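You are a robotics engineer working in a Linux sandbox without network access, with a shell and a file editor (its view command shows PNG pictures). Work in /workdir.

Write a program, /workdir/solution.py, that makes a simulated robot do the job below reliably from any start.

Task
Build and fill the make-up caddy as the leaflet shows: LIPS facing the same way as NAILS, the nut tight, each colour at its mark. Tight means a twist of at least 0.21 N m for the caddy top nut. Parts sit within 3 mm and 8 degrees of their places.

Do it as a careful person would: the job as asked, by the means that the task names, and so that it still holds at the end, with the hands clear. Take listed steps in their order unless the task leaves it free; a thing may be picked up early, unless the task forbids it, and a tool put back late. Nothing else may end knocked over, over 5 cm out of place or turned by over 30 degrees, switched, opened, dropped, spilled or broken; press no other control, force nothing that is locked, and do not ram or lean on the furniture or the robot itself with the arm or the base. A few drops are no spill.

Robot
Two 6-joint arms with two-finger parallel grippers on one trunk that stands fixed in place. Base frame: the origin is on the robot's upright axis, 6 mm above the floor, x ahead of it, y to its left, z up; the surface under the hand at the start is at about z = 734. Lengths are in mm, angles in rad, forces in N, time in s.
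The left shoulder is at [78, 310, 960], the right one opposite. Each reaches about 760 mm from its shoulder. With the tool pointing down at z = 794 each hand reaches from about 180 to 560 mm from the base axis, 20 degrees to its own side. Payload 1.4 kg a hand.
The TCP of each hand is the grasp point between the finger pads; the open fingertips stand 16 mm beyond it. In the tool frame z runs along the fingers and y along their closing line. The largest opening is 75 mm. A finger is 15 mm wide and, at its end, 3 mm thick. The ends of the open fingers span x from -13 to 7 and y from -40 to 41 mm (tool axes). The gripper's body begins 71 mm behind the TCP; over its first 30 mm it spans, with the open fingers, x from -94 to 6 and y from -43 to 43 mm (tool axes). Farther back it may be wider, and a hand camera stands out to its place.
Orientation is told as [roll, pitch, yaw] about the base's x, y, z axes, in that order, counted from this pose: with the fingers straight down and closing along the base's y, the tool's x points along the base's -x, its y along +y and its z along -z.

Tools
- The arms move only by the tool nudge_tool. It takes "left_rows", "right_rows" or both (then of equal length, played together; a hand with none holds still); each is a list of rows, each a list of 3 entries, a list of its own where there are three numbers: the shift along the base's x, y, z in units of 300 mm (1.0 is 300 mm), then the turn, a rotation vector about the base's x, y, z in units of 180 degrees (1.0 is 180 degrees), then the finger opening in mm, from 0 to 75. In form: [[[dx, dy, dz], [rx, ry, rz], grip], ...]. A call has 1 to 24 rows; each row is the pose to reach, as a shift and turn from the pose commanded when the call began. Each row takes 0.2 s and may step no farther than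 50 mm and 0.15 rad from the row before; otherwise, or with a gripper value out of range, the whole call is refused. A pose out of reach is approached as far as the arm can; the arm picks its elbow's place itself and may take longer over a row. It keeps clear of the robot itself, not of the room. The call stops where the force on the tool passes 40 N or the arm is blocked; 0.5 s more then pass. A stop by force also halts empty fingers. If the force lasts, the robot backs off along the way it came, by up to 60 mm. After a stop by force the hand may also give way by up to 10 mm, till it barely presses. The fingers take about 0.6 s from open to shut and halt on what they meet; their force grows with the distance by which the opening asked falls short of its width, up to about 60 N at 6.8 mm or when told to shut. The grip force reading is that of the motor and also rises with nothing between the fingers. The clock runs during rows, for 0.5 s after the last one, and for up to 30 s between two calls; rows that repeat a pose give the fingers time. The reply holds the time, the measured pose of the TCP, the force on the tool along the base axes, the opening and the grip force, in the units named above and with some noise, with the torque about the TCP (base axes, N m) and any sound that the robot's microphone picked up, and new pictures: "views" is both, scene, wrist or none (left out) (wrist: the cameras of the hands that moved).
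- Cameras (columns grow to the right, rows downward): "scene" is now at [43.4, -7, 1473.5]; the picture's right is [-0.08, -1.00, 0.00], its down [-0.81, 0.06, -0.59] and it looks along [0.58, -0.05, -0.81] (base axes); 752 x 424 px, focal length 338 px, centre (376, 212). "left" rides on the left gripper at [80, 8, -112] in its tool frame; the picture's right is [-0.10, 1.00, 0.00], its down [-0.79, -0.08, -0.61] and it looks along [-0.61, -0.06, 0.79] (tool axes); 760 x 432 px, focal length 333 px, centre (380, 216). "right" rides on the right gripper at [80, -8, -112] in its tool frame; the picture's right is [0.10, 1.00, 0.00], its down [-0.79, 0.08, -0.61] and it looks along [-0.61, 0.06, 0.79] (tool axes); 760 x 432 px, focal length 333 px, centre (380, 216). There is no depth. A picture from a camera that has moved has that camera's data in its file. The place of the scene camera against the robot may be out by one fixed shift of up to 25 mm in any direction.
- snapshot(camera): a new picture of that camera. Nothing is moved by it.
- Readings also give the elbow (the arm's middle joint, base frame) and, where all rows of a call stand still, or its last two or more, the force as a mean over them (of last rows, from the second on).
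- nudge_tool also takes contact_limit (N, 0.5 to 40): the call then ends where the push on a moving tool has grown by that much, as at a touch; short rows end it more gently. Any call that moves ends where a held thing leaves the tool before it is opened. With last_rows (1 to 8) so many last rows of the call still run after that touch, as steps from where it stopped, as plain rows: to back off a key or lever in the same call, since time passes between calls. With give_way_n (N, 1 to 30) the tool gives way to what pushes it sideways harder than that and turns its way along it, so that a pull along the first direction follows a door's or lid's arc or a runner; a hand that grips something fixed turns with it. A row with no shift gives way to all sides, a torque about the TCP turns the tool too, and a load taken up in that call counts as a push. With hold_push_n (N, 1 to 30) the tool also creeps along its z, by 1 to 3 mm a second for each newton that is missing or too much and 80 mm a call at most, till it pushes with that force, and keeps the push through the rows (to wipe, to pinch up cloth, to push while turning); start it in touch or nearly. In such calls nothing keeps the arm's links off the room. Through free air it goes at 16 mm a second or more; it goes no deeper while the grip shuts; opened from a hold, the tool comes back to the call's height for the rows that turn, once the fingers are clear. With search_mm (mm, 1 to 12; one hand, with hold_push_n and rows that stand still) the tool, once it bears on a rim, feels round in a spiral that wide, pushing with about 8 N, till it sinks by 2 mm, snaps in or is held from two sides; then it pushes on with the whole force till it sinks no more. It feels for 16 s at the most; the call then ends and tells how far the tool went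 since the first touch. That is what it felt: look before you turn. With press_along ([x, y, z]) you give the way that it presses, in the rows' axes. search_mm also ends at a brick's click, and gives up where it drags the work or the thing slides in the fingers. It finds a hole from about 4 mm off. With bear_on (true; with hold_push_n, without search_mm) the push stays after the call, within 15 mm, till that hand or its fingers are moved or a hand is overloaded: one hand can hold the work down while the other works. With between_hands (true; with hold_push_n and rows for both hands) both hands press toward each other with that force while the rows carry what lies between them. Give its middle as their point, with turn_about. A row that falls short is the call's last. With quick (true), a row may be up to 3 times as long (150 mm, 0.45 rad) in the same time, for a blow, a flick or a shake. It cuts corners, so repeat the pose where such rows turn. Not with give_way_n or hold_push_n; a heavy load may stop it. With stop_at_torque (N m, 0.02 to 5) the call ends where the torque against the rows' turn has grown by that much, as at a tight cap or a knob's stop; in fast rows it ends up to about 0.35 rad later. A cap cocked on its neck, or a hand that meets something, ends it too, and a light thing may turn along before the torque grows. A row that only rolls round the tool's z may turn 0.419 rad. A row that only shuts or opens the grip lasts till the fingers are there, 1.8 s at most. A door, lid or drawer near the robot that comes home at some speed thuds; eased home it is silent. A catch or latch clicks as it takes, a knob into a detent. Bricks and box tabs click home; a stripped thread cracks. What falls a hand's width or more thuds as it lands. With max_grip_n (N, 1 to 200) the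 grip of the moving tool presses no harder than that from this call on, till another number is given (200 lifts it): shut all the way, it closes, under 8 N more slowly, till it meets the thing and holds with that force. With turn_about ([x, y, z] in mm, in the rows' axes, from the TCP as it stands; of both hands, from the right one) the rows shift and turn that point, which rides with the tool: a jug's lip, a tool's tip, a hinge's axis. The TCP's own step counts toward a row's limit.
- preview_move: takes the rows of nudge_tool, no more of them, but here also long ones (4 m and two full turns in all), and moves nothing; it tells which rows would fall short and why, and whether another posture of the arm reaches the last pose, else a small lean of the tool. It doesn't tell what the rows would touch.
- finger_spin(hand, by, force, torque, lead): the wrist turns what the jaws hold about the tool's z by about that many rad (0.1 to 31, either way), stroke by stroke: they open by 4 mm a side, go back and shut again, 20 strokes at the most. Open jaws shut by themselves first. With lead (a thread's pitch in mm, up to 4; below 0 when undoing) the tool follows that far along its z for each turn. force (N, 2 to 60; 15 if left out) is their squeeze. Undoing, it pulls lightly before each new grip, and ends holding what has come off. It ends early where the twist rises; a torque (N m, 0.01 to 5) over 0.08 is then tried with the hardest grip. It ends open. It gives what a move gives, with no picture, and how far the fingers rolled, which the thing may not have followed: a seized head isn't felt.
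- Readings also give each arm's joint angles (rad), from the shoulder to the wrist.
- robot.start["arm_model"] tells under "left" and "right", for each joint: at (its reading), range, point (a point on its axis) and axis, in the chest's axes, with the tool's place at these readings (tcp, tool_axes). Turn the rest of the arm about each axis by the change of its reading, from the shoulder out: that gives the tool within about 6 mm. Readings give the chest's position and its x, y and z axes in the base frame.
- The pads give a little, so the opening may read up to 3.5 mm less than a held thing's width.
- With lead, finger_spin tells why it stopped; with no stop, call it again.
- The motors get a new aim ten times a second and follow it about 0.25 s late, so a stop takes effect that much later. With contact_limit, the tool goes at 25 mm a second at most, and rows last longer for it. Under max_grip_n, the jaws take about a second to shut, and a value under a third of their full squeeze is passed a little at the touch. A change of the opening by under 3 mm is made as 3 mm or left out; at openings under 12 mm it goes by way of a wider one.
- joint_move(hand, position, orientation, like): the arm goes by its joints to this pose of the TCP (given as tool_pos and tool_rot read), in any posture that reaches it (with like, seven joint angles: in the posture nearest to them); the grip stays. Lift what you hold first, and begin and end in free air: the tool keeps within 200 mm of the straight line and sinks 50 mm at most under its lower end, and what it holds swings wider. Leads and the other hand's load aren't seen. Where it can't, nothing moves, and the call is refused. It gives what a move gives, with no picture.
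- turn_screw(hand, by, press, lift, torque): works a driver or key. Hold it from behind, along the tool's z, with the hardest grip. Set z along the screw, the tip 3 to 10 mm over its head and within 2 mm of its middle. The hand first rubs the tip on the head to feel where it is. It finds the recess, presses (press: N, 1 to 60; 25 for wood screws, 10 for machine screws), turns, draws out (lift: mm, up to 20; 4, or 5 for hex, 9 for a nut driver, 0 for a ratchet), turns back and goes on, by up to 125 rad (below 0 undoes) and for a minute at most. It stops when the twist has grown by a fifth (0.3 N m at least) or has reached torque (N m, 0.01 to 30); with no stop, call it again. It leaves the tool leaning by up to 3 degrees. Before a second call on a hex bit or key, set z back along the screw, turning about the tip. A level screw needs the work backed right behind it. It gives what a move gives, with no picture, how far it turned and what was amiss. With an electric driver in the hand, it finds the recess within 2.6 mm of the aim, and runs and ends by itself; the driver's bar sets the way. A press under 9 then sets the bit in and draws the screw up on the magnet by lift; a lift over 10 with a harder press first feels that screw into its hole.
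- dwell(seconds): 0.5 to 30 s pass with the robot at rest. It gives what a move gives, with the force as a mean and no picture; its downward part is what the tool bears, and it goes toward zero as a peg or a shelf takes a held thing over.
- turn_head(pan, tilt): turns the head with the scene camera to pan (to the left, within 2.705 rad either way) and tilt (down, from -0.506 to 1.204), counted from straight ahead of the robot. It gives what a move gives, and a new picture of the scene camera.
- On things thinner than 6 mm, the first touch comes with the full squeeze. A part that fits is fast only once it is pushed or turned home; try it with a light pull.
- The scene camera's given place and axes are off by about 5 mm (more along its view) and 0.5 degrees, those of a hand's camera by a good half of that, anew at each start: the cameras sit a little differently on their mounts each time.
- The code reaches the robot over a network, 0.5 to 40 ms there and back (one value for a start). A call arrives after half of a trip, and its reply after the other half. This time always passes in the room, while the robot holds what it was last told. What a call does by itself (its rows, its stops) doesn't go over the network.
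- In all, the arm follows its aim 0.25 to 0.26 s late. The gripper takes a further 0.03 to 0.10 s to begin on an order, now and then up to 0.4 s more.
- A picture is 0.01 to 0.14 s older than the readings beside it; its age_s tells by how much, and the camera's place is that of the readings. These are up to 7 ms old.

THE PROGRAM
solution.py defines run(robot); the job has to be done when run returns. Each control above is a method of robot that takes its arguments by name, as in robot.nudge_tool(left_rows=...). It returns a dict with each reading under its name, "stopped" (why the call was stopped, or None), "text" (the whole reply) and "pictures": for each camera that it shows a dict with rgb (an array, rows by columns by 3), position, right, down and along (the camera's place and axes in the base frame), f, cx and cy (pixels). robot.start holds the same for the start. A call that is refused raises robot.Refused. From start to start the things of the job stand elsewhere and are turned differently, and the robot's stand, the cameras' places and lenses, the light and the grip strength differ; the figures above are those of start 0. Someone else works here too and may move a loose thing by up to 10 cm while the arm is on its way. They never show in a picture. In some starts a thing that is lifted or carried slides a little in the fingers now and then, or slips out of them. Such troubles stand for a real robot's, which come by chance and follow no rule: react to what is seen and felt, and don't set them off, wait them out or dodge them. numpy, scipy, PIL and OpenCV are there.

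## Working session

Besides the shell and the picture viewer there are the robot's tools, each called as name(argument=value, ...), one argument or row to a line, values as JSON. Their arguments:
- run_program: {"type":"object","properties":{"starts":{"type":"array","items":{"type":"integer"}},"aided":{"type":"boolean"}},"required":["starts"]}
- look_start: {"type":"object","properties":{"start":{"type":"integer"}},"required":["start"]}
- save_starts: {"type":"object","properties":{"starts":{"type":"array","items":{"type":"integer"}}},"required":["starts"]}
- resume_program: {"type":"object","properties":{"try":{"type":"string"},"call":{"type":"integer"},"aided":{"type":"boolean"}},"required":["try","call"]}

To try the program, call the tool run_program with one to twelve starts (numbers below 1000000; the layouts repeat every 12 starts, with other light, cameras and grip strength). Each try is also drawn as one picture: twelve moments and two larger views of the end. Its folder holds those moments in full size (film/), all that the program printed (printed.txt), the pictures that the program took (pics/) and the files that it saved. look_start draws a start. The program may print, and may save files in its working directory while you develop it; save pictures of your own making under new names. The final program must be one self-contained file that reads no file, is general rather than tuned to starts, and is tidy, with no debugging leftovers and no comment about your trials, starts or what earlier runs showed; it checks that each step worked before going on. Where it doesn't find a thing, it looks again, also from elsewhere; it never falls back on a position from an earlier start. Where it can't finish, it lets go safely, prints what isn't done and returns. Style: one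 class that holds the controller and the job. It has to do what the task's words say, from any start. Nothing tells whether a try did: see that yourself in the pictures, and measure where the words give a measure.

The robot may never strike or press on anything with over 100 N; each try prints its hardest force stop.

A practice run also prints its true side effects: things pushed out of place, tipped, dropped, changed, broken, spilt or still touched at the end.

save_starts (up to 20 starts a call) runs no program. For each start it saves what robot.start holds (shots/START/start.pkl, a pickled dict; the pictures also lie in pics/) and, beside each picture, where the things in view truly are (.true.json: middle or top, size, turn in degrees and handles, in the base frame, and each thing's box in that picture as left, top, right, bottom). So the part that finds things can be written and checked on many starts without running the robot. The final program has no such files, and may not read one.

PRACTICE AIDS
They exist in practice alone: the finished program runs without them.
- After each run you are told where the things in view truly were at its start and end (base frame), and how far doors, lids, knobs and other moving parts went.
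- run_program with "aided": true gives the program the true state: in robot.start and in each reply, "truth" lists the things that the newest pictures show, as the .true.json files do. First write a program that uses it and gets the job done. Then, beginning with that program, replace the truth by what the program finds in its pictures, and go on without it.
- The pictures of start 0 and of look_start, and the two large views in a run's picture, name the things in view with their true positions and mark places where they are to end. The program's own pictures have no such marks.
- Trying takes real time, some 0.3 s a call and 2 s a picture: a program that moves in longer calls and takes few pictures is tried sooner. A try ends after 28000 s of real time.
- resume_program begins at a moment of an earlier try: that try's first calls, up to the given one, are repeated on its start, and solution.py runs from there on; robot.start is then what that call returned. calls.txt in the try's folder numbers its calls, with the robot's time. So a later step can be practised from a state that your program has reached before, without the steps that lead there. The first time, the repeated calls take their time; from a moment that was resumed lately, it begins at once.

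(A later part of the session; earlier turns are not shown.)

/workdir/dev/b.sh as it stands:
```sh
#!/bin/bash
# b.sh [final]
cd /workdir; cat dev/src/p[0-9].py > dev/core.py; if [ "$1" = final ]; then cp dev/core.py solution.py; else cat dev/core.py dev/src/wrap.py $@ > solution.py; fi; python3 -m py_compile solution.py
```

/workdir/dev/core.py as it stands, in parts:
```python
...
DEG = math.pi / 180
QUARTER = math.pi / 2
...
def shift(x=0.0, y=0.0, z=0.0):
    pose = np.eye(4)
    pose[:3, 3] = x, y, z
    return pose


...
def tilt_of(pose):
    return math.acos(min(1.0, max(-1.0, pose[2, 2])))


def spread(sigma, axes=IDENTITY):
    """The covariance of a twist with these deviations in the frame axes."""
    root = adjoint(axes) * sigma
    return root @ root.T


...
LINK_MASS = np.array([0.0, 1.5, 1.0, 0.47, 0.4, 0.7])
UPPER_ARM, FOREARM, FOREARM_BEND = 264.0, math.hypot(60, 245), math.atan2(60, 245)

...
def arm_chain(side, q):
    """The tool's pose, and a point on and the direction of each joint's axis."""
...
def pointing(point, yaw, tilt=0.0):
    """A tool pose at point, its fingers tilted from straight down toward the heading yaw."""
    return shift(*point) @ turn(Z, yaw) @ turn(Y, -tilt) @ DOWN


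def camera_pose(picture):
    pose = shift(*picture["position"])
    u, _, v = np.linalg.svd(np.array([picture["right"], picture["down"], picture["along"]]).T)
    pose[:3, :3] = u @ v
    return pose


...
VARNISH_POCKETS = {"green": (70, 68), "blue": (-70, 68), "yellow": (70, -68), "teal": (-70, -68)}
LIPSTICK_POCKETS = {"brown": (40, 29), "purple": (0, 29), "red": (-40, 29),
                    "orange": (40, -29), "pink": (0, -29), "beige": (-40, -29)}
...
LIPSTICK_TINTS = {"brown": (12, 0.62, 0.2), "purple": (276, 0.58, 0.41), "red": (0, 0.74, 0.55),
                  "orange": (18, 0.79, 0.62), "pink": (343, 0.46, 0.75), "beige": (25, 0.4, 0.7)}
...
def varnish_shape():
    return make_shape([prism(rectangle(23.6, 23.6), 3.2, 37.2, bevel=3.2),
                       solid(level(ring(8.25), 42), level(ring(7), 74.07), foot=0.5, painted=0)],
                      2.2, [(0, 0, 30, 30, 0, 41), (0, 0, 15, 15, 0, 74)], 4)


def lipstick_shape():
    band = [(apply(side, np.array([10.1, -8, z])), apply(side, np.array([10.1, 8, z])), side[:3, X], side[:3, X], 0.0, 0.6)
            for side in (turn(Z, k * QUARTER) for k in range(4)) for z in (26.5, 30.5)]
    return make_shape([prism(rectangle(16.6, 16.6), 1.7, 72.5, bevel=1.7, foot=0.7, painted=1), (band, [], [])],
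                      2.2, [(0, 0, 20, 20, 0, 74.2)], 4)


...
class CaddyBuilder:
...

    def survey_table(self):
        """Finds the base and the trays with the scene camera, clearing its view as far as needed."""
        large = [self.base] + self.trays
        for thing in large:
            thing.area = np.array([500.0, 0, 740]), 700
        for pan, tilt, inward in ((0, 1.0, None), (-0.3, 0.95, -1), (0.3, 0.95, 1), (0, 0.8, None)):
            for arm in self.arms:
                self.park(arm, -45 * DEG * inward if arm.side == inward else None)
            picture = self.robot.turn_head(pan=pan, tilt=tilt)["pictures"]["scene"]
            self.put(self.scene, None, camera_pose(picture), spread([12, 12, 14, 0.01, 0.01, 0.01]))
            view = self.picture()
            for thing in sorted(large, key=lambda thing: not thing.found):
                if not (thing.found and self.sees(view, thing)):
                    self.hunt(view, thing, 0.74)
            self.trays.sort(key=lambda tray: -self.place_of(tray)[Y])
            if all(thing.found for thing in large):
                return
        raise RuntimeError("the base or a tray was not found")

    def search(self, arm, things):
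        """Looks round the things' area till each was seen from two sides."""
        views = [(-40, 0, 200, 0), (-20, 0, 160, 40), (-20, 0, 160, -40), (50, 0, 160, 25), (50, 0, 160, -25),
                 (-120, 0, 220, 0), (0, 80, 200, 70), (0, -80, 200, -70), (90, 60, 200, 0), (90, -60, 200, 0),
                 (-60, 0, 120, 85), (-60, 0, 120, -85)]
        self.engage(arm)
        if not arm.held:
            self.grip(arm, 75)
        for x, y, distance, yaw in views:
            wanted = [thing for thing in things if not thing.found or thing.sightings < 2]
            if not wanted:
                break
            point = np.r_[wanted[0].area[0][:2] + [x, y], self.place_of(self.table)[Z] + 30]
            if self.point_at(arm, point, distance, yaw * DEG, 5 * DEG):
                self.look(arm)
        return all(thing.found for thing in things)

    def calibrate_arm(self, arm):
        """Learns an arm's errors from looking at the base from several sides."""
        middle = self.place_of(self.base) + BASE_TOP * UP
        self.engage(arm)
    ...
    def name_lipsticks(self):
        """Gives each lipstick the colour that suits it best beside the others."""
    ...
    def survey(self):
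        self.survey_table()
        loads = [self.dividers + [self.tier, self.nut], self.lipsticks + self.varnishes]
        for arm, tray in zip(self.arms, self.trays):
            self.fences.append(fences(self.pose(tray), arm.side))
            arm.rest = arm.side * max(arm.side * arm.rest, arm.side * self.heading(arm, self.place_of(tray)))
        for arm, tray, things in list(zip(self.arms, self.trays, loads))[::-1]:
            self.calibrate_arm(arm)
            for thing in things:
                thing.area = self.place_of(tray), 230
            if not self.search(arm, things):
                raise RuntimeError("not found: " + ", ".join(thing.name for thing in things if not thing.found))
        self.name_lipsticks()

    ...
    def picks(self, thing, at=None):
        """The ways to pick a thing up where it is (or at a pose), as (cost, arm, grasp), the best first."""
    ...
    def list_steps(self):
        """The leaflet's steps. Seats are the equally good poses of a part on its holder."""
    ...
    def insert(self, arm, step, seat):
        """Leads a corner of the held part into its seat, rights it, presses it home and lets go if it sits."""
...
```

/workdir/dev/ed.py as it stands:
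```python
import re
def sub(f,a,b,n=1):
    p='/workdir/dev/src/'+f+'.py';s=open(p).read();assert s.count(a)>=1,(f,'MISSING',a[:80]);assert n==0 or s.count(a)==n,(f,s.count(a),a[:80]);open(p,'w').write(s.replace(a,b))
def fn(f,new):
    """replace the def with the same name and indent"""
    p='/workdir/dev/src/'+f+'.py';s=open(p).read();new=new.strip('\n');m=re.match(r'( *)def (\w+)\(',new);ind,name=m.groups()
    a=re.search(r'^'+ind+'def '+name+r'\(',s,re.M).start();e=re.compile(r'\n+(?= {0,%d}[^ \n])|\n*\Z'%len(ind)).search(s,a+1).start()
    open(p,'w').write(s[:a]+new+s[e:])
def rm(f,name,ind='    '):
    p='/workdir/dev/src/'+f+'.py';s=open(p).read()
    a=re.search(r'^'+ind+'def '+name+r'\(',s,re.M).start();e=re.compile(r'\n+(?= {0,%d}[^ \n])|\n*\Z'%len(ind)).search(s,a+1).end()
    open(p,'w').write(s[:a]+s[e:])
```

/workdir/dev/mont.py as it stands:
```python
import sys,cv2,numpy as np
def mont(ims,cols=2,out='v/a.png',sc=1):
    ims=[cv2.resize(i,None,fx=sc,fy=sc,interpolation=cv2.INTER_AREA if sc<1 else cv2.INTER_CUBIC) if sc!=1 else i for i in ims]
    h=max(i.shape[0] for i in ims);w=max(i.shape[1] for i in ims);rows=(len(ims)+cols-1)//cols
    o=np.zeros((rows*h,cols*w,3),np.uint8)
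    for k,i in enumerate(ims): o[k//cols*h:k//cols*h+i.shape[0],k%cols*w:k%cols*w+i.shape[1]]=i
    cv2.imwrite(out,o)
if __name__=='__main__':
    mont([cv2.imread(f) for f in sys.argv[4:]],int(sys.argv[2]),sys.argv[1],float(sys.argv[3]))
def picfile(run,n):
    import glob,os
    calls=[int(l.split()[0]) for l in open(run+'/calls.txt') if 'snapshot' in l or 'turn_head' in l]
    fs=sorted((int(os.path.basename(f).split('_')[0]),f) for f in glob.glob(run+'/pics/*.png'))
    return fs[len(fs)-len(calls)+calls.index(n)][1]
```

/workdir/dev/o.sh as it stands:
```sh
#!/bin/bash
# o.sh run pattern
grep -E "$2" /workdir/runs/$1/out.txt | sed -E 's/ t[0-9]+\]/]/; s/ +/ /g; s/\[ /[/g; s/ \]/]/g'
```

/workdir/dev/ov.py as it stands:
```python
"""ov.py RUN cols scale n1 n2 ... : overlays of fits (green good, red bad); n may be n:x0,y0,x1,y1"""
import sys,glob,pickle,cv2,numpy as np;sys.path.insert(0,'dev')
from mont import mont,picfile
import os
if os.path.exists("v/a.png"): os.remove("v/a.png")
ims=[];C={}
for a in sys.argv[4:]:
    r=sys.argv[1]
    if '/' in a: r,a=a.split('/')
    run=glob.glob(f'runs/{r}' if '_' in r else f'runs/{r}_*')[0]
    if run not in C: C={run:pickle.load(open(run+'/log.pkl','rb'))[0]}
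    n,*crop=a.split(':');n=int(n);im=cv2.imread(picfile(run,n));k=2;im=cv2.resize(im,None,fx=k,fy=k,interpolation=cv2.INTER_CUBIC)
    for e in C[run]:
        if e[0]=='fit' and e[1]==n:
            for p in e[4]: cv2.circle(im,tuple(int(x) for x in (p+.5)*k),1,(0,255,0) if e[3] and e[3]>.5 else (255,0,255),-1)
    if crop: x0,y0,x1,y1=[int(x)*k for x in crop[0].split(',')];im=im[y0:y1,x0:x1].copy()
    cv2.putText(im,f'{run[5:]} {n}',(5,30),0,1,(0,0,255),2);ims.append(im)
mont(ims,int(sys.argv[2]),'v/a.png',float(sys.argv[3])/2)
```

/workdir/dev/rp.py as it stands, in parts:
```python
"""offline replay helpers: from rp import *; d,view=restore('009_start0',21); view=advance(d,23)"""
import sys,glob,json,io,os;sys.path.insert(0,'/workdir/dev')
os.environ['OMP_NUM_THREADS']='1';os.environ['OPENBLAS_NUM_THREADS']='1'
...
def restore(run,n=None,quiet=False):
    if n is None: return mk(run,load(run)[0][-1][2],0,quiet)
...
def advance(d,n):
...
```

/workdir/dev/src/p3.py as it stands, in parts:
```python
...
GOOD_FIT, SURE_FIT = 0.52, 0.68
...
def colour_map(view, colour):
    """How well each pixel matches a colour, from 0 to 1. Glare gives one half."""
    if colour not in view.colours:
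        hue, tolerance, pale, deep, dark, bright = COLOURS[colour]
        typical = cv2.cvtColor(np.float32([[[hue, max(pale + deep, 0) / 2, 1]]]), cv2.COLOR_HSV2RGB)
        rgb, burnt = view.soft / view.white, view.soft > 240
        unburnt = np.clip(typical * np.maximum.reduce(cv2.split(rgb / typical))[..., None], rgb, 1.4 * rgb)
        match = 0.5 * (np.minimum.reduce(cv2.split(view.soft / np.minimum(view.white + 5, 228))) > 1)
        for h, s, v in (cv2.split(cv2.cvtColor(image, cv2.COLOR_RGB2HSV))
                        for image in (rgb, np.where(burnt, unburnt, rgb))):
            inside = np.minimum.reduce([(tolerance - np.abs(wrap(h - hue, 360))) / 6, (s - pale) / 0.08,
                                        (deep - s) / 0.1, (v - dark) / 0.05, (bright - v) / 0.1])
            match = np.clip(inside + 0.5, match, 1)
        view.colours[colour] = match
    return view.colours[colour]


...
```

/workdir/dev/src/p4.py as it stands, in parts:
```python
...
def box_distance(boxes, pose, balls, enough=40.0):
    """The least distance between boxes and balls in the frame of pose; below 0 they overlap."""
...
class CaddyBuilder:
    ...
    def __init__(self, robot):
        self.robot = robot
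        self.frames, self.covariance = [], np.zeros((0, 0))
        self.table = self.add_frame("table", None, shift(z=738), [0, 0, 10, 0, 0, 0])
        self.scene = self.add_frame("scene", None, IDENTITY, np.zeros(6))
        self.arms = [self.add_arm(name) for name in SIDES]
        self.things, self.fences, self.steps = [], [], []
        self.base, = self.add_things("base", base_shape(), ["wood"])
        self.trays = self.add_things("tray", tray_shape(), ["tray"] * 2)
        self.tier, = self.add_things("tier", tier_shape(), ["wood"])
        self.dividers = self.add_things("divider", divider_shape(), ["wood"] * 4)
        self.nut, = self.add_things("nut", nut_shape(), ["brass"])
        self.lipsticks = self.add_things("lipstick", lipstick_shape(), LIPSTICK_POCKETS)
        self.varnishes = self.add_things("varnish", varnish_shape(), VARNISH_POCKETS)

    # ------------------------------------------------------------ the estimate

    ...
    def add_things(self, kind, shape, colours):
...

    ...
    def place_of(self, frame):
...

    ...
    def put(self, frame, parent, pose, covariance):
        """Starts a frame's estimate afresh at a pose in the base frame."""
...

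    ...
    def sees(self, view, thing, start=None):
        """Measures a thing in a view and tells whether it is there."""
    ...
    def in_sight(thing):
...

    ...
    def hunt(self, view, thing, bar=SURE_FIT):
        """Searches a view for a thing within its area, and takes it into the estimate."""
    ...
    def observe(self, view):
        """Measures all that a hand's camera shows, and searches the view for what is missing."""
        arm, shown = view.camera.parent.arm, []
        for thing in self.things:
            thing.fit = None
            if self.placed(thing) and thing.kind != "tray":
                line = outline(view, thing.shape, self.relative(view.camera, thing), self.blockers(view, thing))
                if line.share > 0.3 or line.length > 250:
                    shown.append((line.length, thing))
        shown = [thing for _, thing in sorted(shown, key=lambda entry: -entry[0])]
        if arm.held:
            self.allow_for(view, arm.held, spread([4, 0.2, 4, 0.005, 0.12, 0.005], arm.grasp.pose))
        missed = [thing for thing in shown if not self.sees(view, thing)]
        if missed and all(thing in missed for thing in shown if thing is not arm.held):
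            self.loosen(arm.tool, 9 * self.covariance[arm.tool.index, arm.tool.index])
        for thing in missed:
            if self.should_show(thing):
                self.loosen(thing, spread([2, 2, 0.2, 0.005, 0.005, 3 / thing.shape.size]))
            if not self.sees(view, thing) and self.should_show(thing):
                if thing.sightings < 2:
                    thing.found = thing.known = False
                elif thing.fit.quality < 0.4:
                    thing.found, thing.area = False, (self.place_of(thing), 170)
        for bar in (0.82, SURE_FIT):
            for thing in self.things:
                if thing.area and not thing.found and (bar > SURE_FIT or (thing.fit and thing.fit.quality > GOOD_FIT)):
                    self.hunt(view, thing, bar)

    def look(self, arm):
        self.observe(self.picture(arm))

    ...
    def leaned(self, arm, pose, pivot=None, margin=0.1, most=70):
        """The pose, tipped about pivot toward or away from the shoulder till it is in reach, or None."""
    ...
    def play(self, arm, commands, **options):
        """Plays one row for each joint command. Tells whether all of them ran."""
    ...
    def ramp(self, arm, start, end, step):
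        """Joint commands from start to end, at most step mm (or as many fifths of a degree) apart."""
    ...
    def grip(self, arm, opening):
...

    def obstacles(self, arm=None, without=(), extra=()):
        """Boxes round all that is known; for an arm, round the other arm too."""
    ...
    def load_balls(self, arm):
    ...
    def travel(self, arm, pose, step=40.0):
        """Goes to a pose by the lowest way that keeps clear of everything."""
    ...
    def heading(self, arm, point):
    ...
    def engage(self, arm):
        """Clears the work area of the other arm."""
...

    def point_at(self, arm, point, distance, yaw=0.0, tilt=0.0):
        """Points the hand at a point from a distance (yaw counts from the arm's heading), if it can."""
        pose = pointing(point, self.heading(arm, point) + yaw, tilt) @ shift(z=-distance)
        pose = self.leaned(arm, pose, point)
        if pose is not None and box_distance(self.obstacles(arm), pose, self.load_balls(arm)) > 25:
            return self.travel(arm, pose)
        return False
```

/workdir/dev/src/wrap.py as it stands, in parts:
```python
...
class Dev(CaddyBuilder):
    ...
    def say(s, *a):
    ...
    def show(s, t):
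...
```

View /workdir/v/a.png

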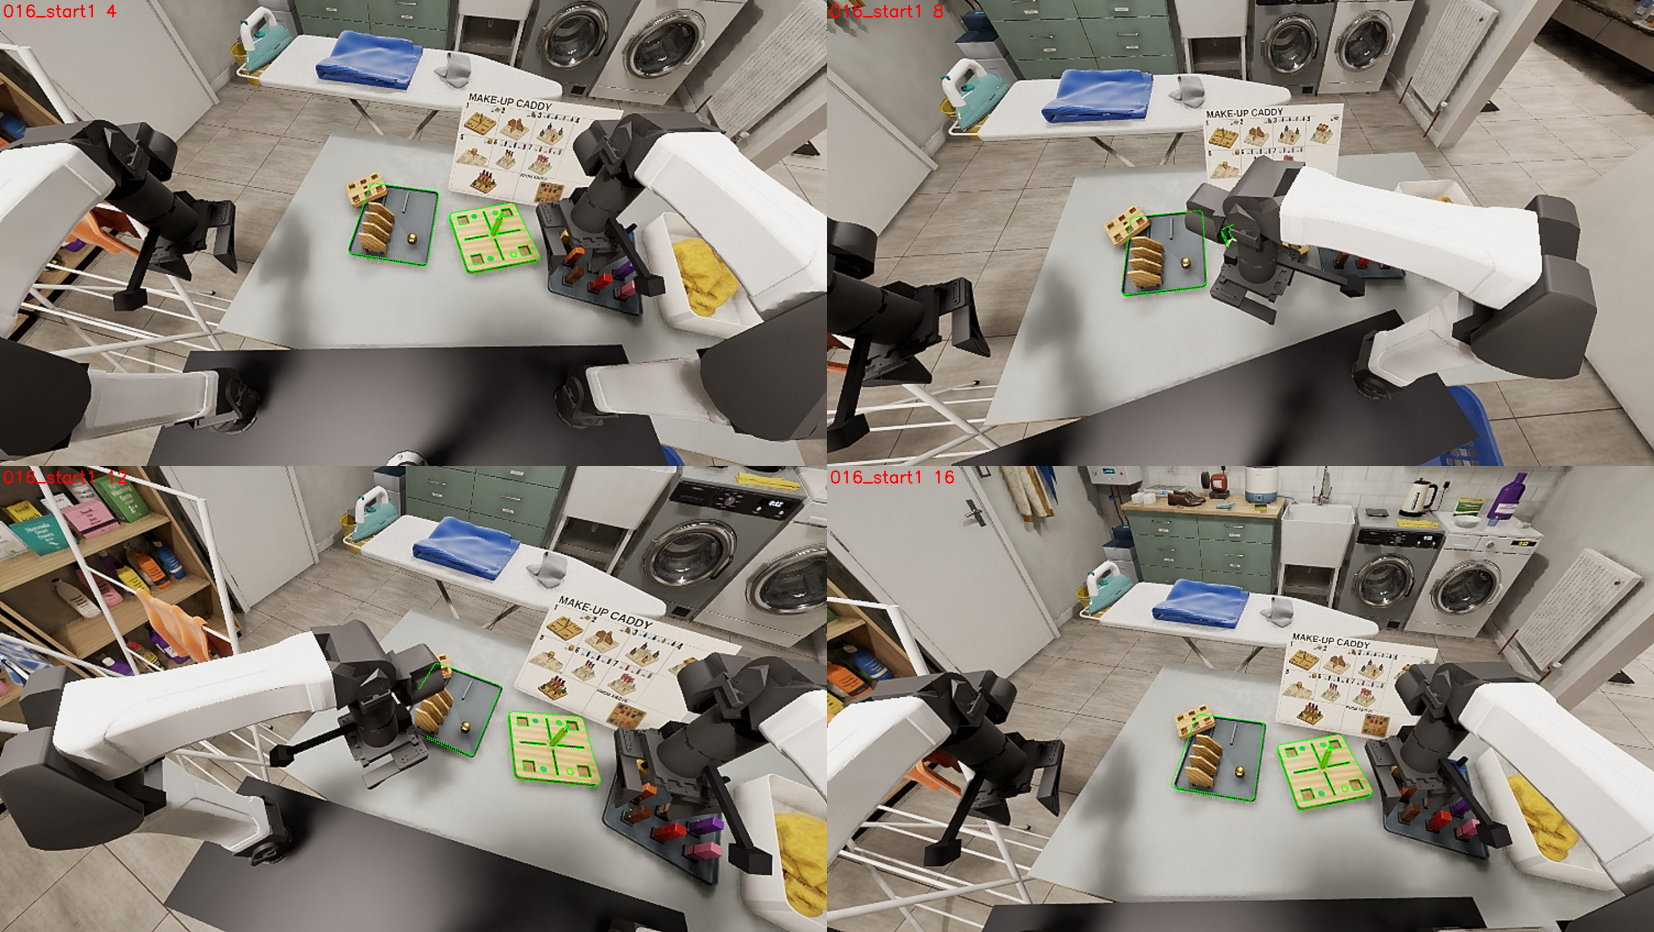

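```bash
cd /workdir; dev/o.sh 016_start20 'hunt|divider' | sed -n 1,200p | awk '$1>="[47" || length($1)>4' | grep -E "hunt (div|tier|nut)|BAD" | head -40; python3 dev/ov.py 016 2 1.1 016_start20/47 016_start20/49 016_start15/21 016_start15/23 016_start2/21 016_start2/23
```

```text
[60] hunt tier True 0.93 [687.4 197.3 753.6] yaw -179.5 tilt 17.1
[60] hunt divider False 0.62 
[60] hunt divider False 0.62 
[60] hunt divider False 0.62 
[60] hunt divider False 0.62 
[60] hunt nut False 0.78 
[60] hunt divider False 0.62 
[60] hunt divider False 0.62 
[60] hunt divider False 0.62 
[60] hunt divider False 0.62 
[60] hunt nut True 0.83 [493.8 142.8 740.9] yaw 15.0 tilt 0.2
[62] hunt divider True 0.86 [474.4 241.5 740.7] yaw -87.4 tilt 0.2
[62] hunt divider False 0.8 
[62] hunt divider False 0.8 
[62] hunt divider False 0.8 
[62] hunt divider True 0.79 [509.4 242.8 740.6] yaw -87.3 tilt 0.3
[62] hunt divider True 0.9 [544.7 244.7 740.5] yaw -87.5 tilt 0.3
[62] hunt divider False 0.45 
[64] hunt divider False 0.57 
[64] hunt divider False 0.57 
[68] hunt divider False 0.48 
[70] hunt divider False 0.6 
[70] hunt divider False 0.6 
[74] hunt divider False 0.53 
[74] hunt divider False 0.53 
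[76] hunt divider False 0.38 
[78] hunt divider False 0.55 
[78] hunt divider False 0.55 
[80] hunt divider True 0.83 [437.3 255.6 740.1] yaw 93.0 tilt 1.4
[82] . l divider q0.17 e0.19 p0.58 sh0.82 s2.3 d1.5 r0.2 BAD
[82] . l divider q0.29 e0.33 p0.62 sh0.82 s3.2 d0.9 r4.9 BAD
[82] hunt divider False 0.62 
[82] hunt divider False 0.62 
```

View /workdir/v/a.png

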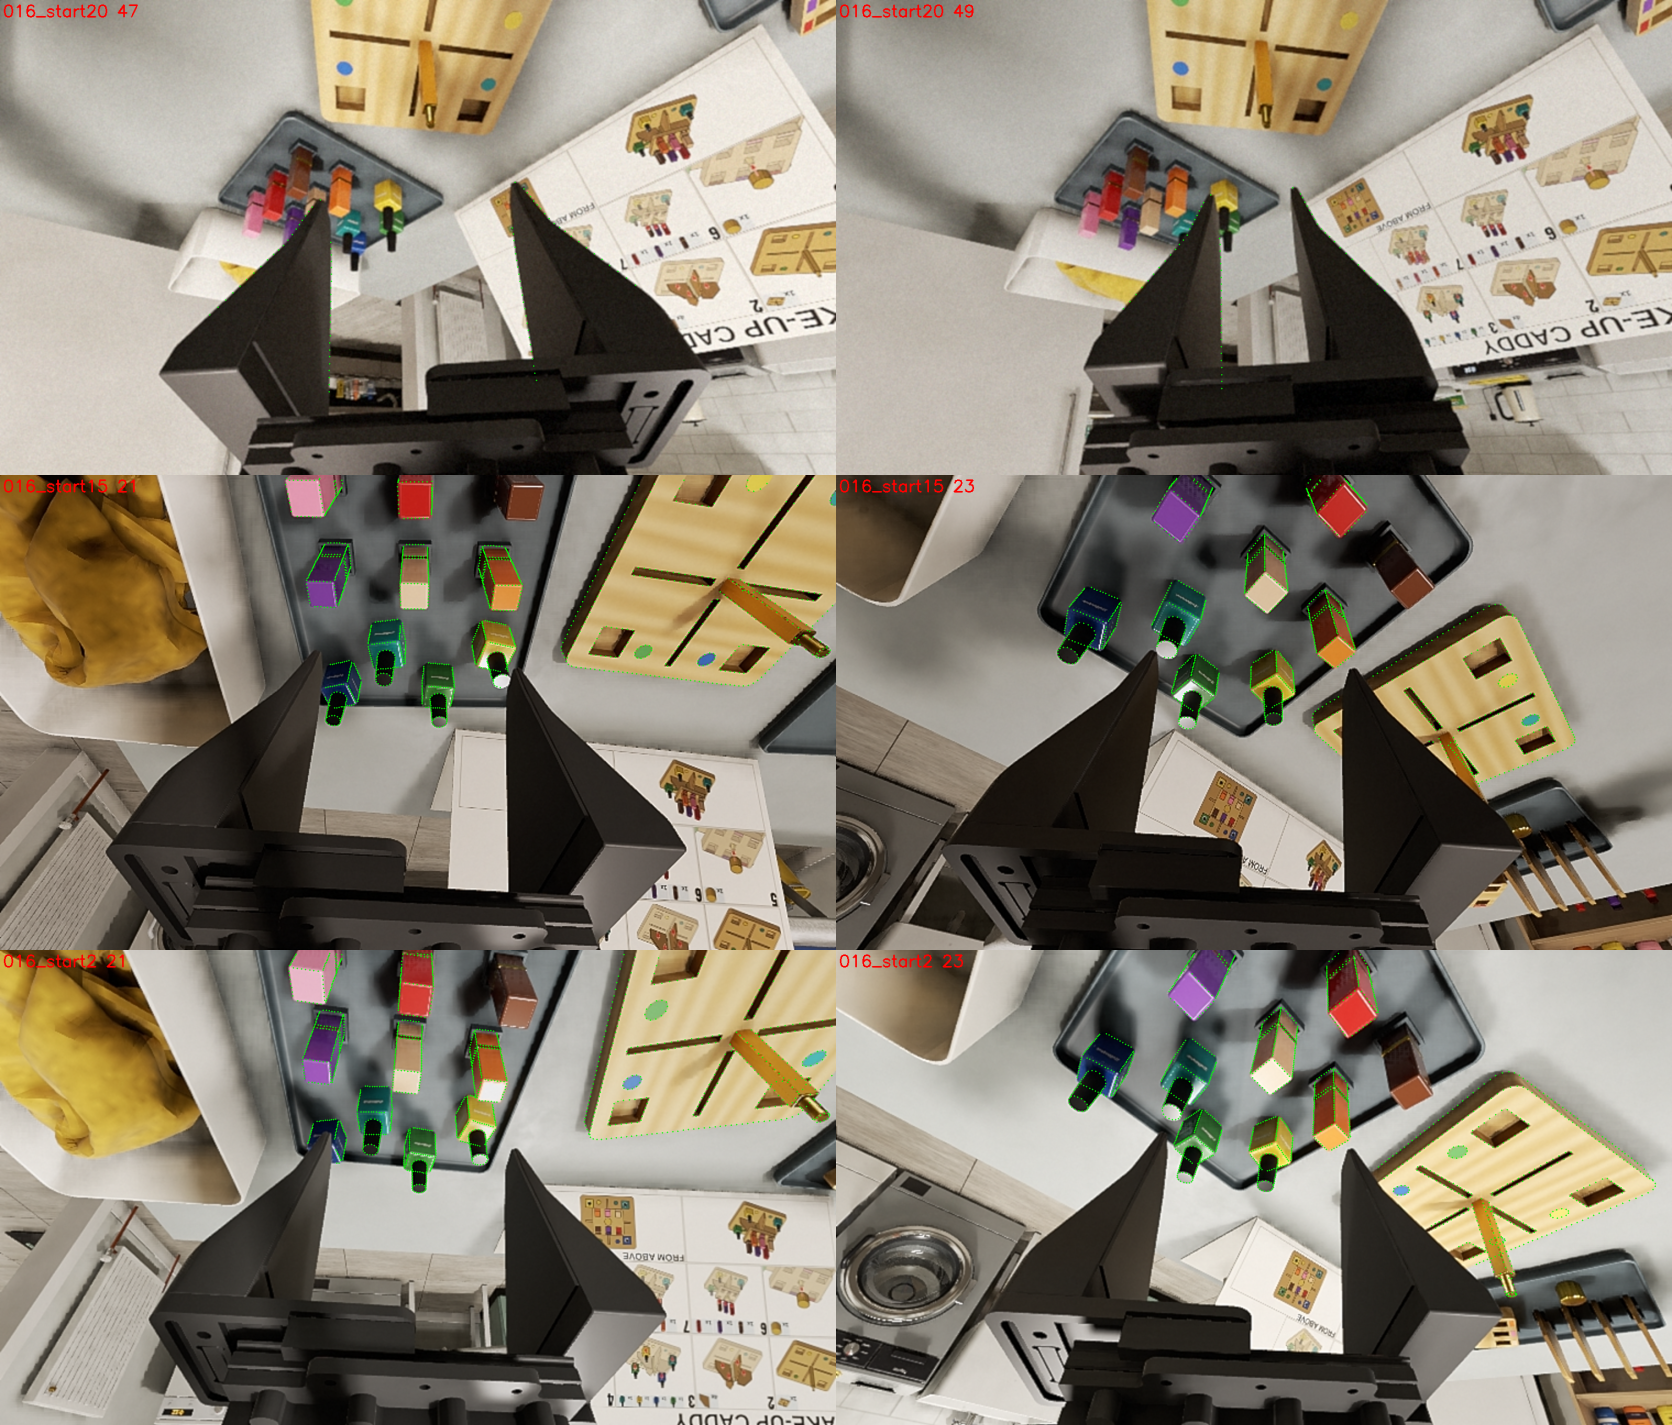

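```bash
cd /workdir; python3 dev/ov.py 016_start20 3 0.75 60 62 64 66 68 70 74 78 80
```

```text
(no output)
```

View /workdir/v/a.png

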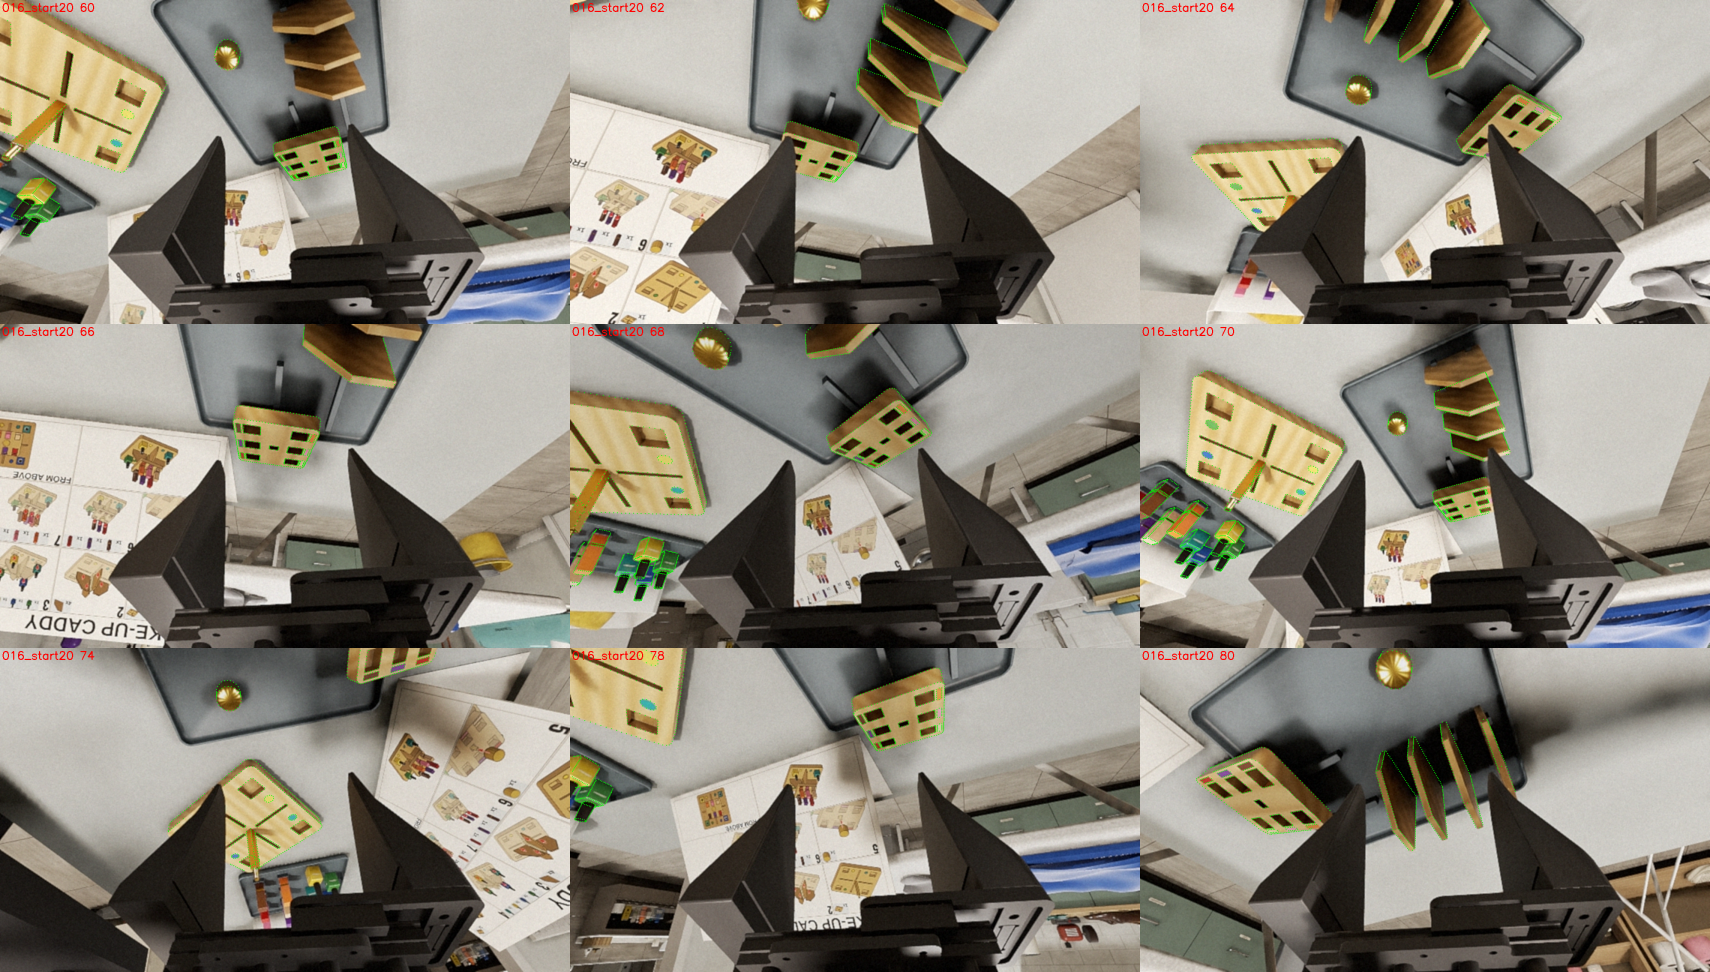

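```bash
cd /workdir/dev && cat > /tmp/e.py <<'EOF'
import sys; sys.path.insert(0,'/workdir/dev')
from ed import *
sub('p3','''    if colour not in view.colours:
        hue,''','''    if colour == "lipstick" and colour not in view.colours:
        view.colours[colour] = np.maximum.reduce([colour_map(view, each) for each in LIPSTICK_TINTS])
    if colour not in view.colours:
        hue,''')
sub('p4','''        self.lipsticks = self.add_things("lipstick", lipstick_shape(), LIPSTICK_POCKETS)
        self.varnishes = self.add_things("varnish", varnish_shape(), VARNISH_POCKETS)
''','''        self.varnishes = self.add_things("varnish", varnish_shape(), VARNISH_POCKETS)
        self.lipsticks = self.add_things("lipstick", lipstick_shape(), ["lipstick"] * 6)
''')
sub('p4','''        for bar in (0.82, SURE_FIT):
            for thing in self.things:
                if thing.area and not thing.found and (bar > SURE_FIT or (thing.fit and thing.fit.quality > GOOD_FIT)):
                    self.hunt(view, thing, bar)
''','''        for bar in (0.82, SURE_FIT):
            absent = []
            for thing in self.things:
                hopeful = bar > SURE_FIT or self.in_sight(thing) or not thing.fit
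                if thing.area and not thing.found and hopeful and thing.name not in absent:
                    absent += [] if self.hunt(view, thing, bar) else [thing.name]
''')
fn('p4','''
    def point_at(self, arm, point, distance, yaw=0.0, tilt=0.0):
        """Puts a point into the free part of a hand's view (yaw counts from the arm's heading), if it can."""
        pose = pointing(point, self.heading(arm, point) + yaw, tilt) @ shift(0.4 * distance - 35, 0, -distance)
        pose = self.leaned(arm, pose, point)
        if pose is not None and box_distance(self.obstacles(arm), pose, self.load_balls(arm)) > 25:
            return self.travel(arm, pose)
        return False
''')
fn('p5','''
    def survey_table(self):
        """Raises the hands out of the scene camera's view, and finds the base and the trays with it."""
        large = [self.base] + self.trays
        for thing in large:
            thing.area = np.array([500.0, 0, 740]), 700
        for arm in self.arms:
            self.play(arm, self.ramp(arm, arm.command, np.r_[-arm.side * arm.rest, RAISED], 45))
        for pan, tilt in ((0, 1.0), (-0.3, 0.95), (0.3, 0.95), (0, 0.8), (0, 1.15)):
            picture = self.robot.turn_head(pan=pan, tilt=tilt)["pictures"]["scene"]
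            self.put(self.scene, None, camera_pose(picture), spread([12, 12, 14, 0.01, 0.01, 0.01]))
            view = self.picture()
            for thing in sorted(large, key=lambda thing: not thing.found):
                if not (thing.found and self.sees(view, thing)):
                    self.hunt(view, thing, 0.74)
            self.trays.sort(key=lambda tray: -self.place_of(tray)[Y])
            if all(thing.found for thing in large):
                return
        raise RuntimeError("the base or a tray was not found")
''')
fn('p5','''
    def search(self, arm, things):
        """Looks round the things' area, and then farther afield, till each was seen from two sides."""
        views = [(0, 0, 220, 0), (0, 0, 200, 45), (0, 0, 200, -45), (-70, 0, 170, 25), (-70, 0, 170, -25),
                 (70, 0, 170, 25), (70, 0, 170, -25), (0, 0, 170, 80), (0, 0, 170, -80), (0, 110, 220, 10),
                 (0, -110, 220, -10), (-140, 0, 220, 0), (0, 0, 260, 30), (0, 0, 260, -30)]
        self.engage(arm)
        if not arm.held:
            self.grip(arm, 75)
        for count, (x, y, distance, yaw) in enumerate(views):
            wanted = [thing for thing in things if not thing.found or thing.sightings < 2]
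            if not wanted:
                break
            for thing in wanted:
                thing.area = thing.area[0], min(thing.area[1] + 25 * (count > 2), 330)
            point = np.r_[wanted[0].area[0][:2] + [x, y], self.place_of(self.table)[Z] + 40]
            if self.point_at(arm, point, distance, yaw * DEG):
                self.look(arm)
        return all(thing.found for thing in things)
''')
sub('p5','thing.area = self.place_of(tray), 230','thing.area = self.place_of(tray), 200 if thing is self.tier else 160')
sub('p1','UPPER_ARM, FOREARM,','RAISED = np.array([-0.35, 1.45, 1.0, QUARTER, 0.0])  # the joints after the first, with the hand held high\nUPPER_ARM, FOREARM,')
EOF
python3 /tmp/e.py; cat > x3.py <<'EOF'

def xrun(s):
    s.survey(); s.steps = s.list_steps()
    for t in s.things: s.say('THING', t.name, s.show(t), t.sightings)
    for st in s.steps:
        p = s.picks(st.thing); s.say('PICK', st.thing.name, len(p), p and round(p[0][0], 1))
Dev.run = xrun
EOF
cd /workdir; python3 - <<'EOF'
import sys; sys.path.insert(0,'dev')
from rp import *
T,P,A=arm_chain(1,np.r_[0,RAISED]); print(T[:3,3]+[60,300,960],P+[60,300,960], 180-tilt_of(T)/DEG)
for run,ns in (('016_start2',(21,23,25)),('016_start15',(21,23,25))):
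    d,v=restore(run,ns[0],True)
    for t in d.lipsticks: t.colour=t.name='lipstick'
    d.things=[t for t in d.things if t not in d.lipsticks]+d.lipsticks
    for n in ns:
        if n!=ns[0]: v=advance(d,n)
        t0=time.time();d.observe(v);print(n,round(time.time()-t0,1),[(t.found,t.fit and round(t.fit.quality,2)) for t in d.lipsticks])
    d.name_lipsticks(); print([(t.name,d.show(t)) for t in d.lipsticks])
EOF
```

```text
[ 365.8  300.  1213.3] [[  60.   300.   960. ]
 [  80.   300.   960. ]
 [ -10.5  300.  1208. ]
 [ 180.6  300.  1372.6]
 [ 244.5  300.  1335.2]
 [ 244.5  300.  1335.2]] 59.678863022527125
21 2.6 [(True, np.float64(0.92)), (True, np.float64(0.88)), (True, np.float64(0.94)), (True, np.float64(0.88)), (True, np.float64(0.79)), (False, np.float64(0.6))]
23 0.7 [(True, np.float64(0.84)), (True, np.float64(0.88)), (True, np.float64(0.74)), (True, np.float64(0.89)), (True, np.float64(0.84)), (False, np.float64(0.5))]
25 0.6 [(True, np.float64(0.92)), (True, np.float64(0.92)), (True, np.float64(0.95)), (True, np.float64(0.92)), (True, None), (True, np.float64(0.95))]
[('beige lipstick', '[ 564.5 -241.3  751.5] yaw 5.1 tilt 0.1'), ('orange lipstick', '[ 558.4 -176.1  751.1] yaw 6.6 tilt 0.3'), ('red lipstick', '[ 504.9 -247.1  751.5] yaw 5.5 tilt 0.6'), ('purple lipstick', '[ 570.9 -306.7  751. ] yaw 4.7 tilt 0.4'), ('brown lipstick', '[ 498.8 -181.2  751. ] yaw 4.8 tilt 0.6'), ('pink lipstick', '[ 510.7 -312.   751.4] yaw 4.8 tilt 0.3')]
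21 3.0 [(True, np.float64(0.97)), (True, np.float64(0.91)), (True, np.float64(0.85)), (True, np.float64(0.77)), (True, np.float64(0.93)), (True, np.float64(0.98))]
23 0.4 [(True, np.float64(0.93)), (True, np.float64(0.9)), (True, np.float64(0.86)), (True, np.float64(0.79)), (True, np.float64(0.79)), (True, None)]
25 0.4 [(True, np.float64(0.96)), (True, np.float64(0.98)), (True, np.float64(0.91)), (True, None), (True, np.float64(0.92)), (True, np.float64(0.98))]
[('beige lipstick', '[ 490.4 -334.4  750.4] yaw -0.6 tilt 0.1'), ('orange lipstick', '[ 491.  -269.2  750.2] yaw -0.6 tilt 0.1'), ('purple lipstick', '[ 490.4 -400.   749.8] yaw -0.8 tilt 0.6'), ('brown lipstick', '[ 431.  -268.1  750. ] yaw 88.9 tilt 0.3'), ('red lipstick', '[ 430.3 -332.   750.3] yaw 0.1 tilt 1.4'), ('pink lipstick', '[ 429.5 -399.   750.5] yaw -0.9 tilt 0.2')]
```

```bash
cd /workdir; dev/b.sh dev/x3.py
```

```text
(no output)
```

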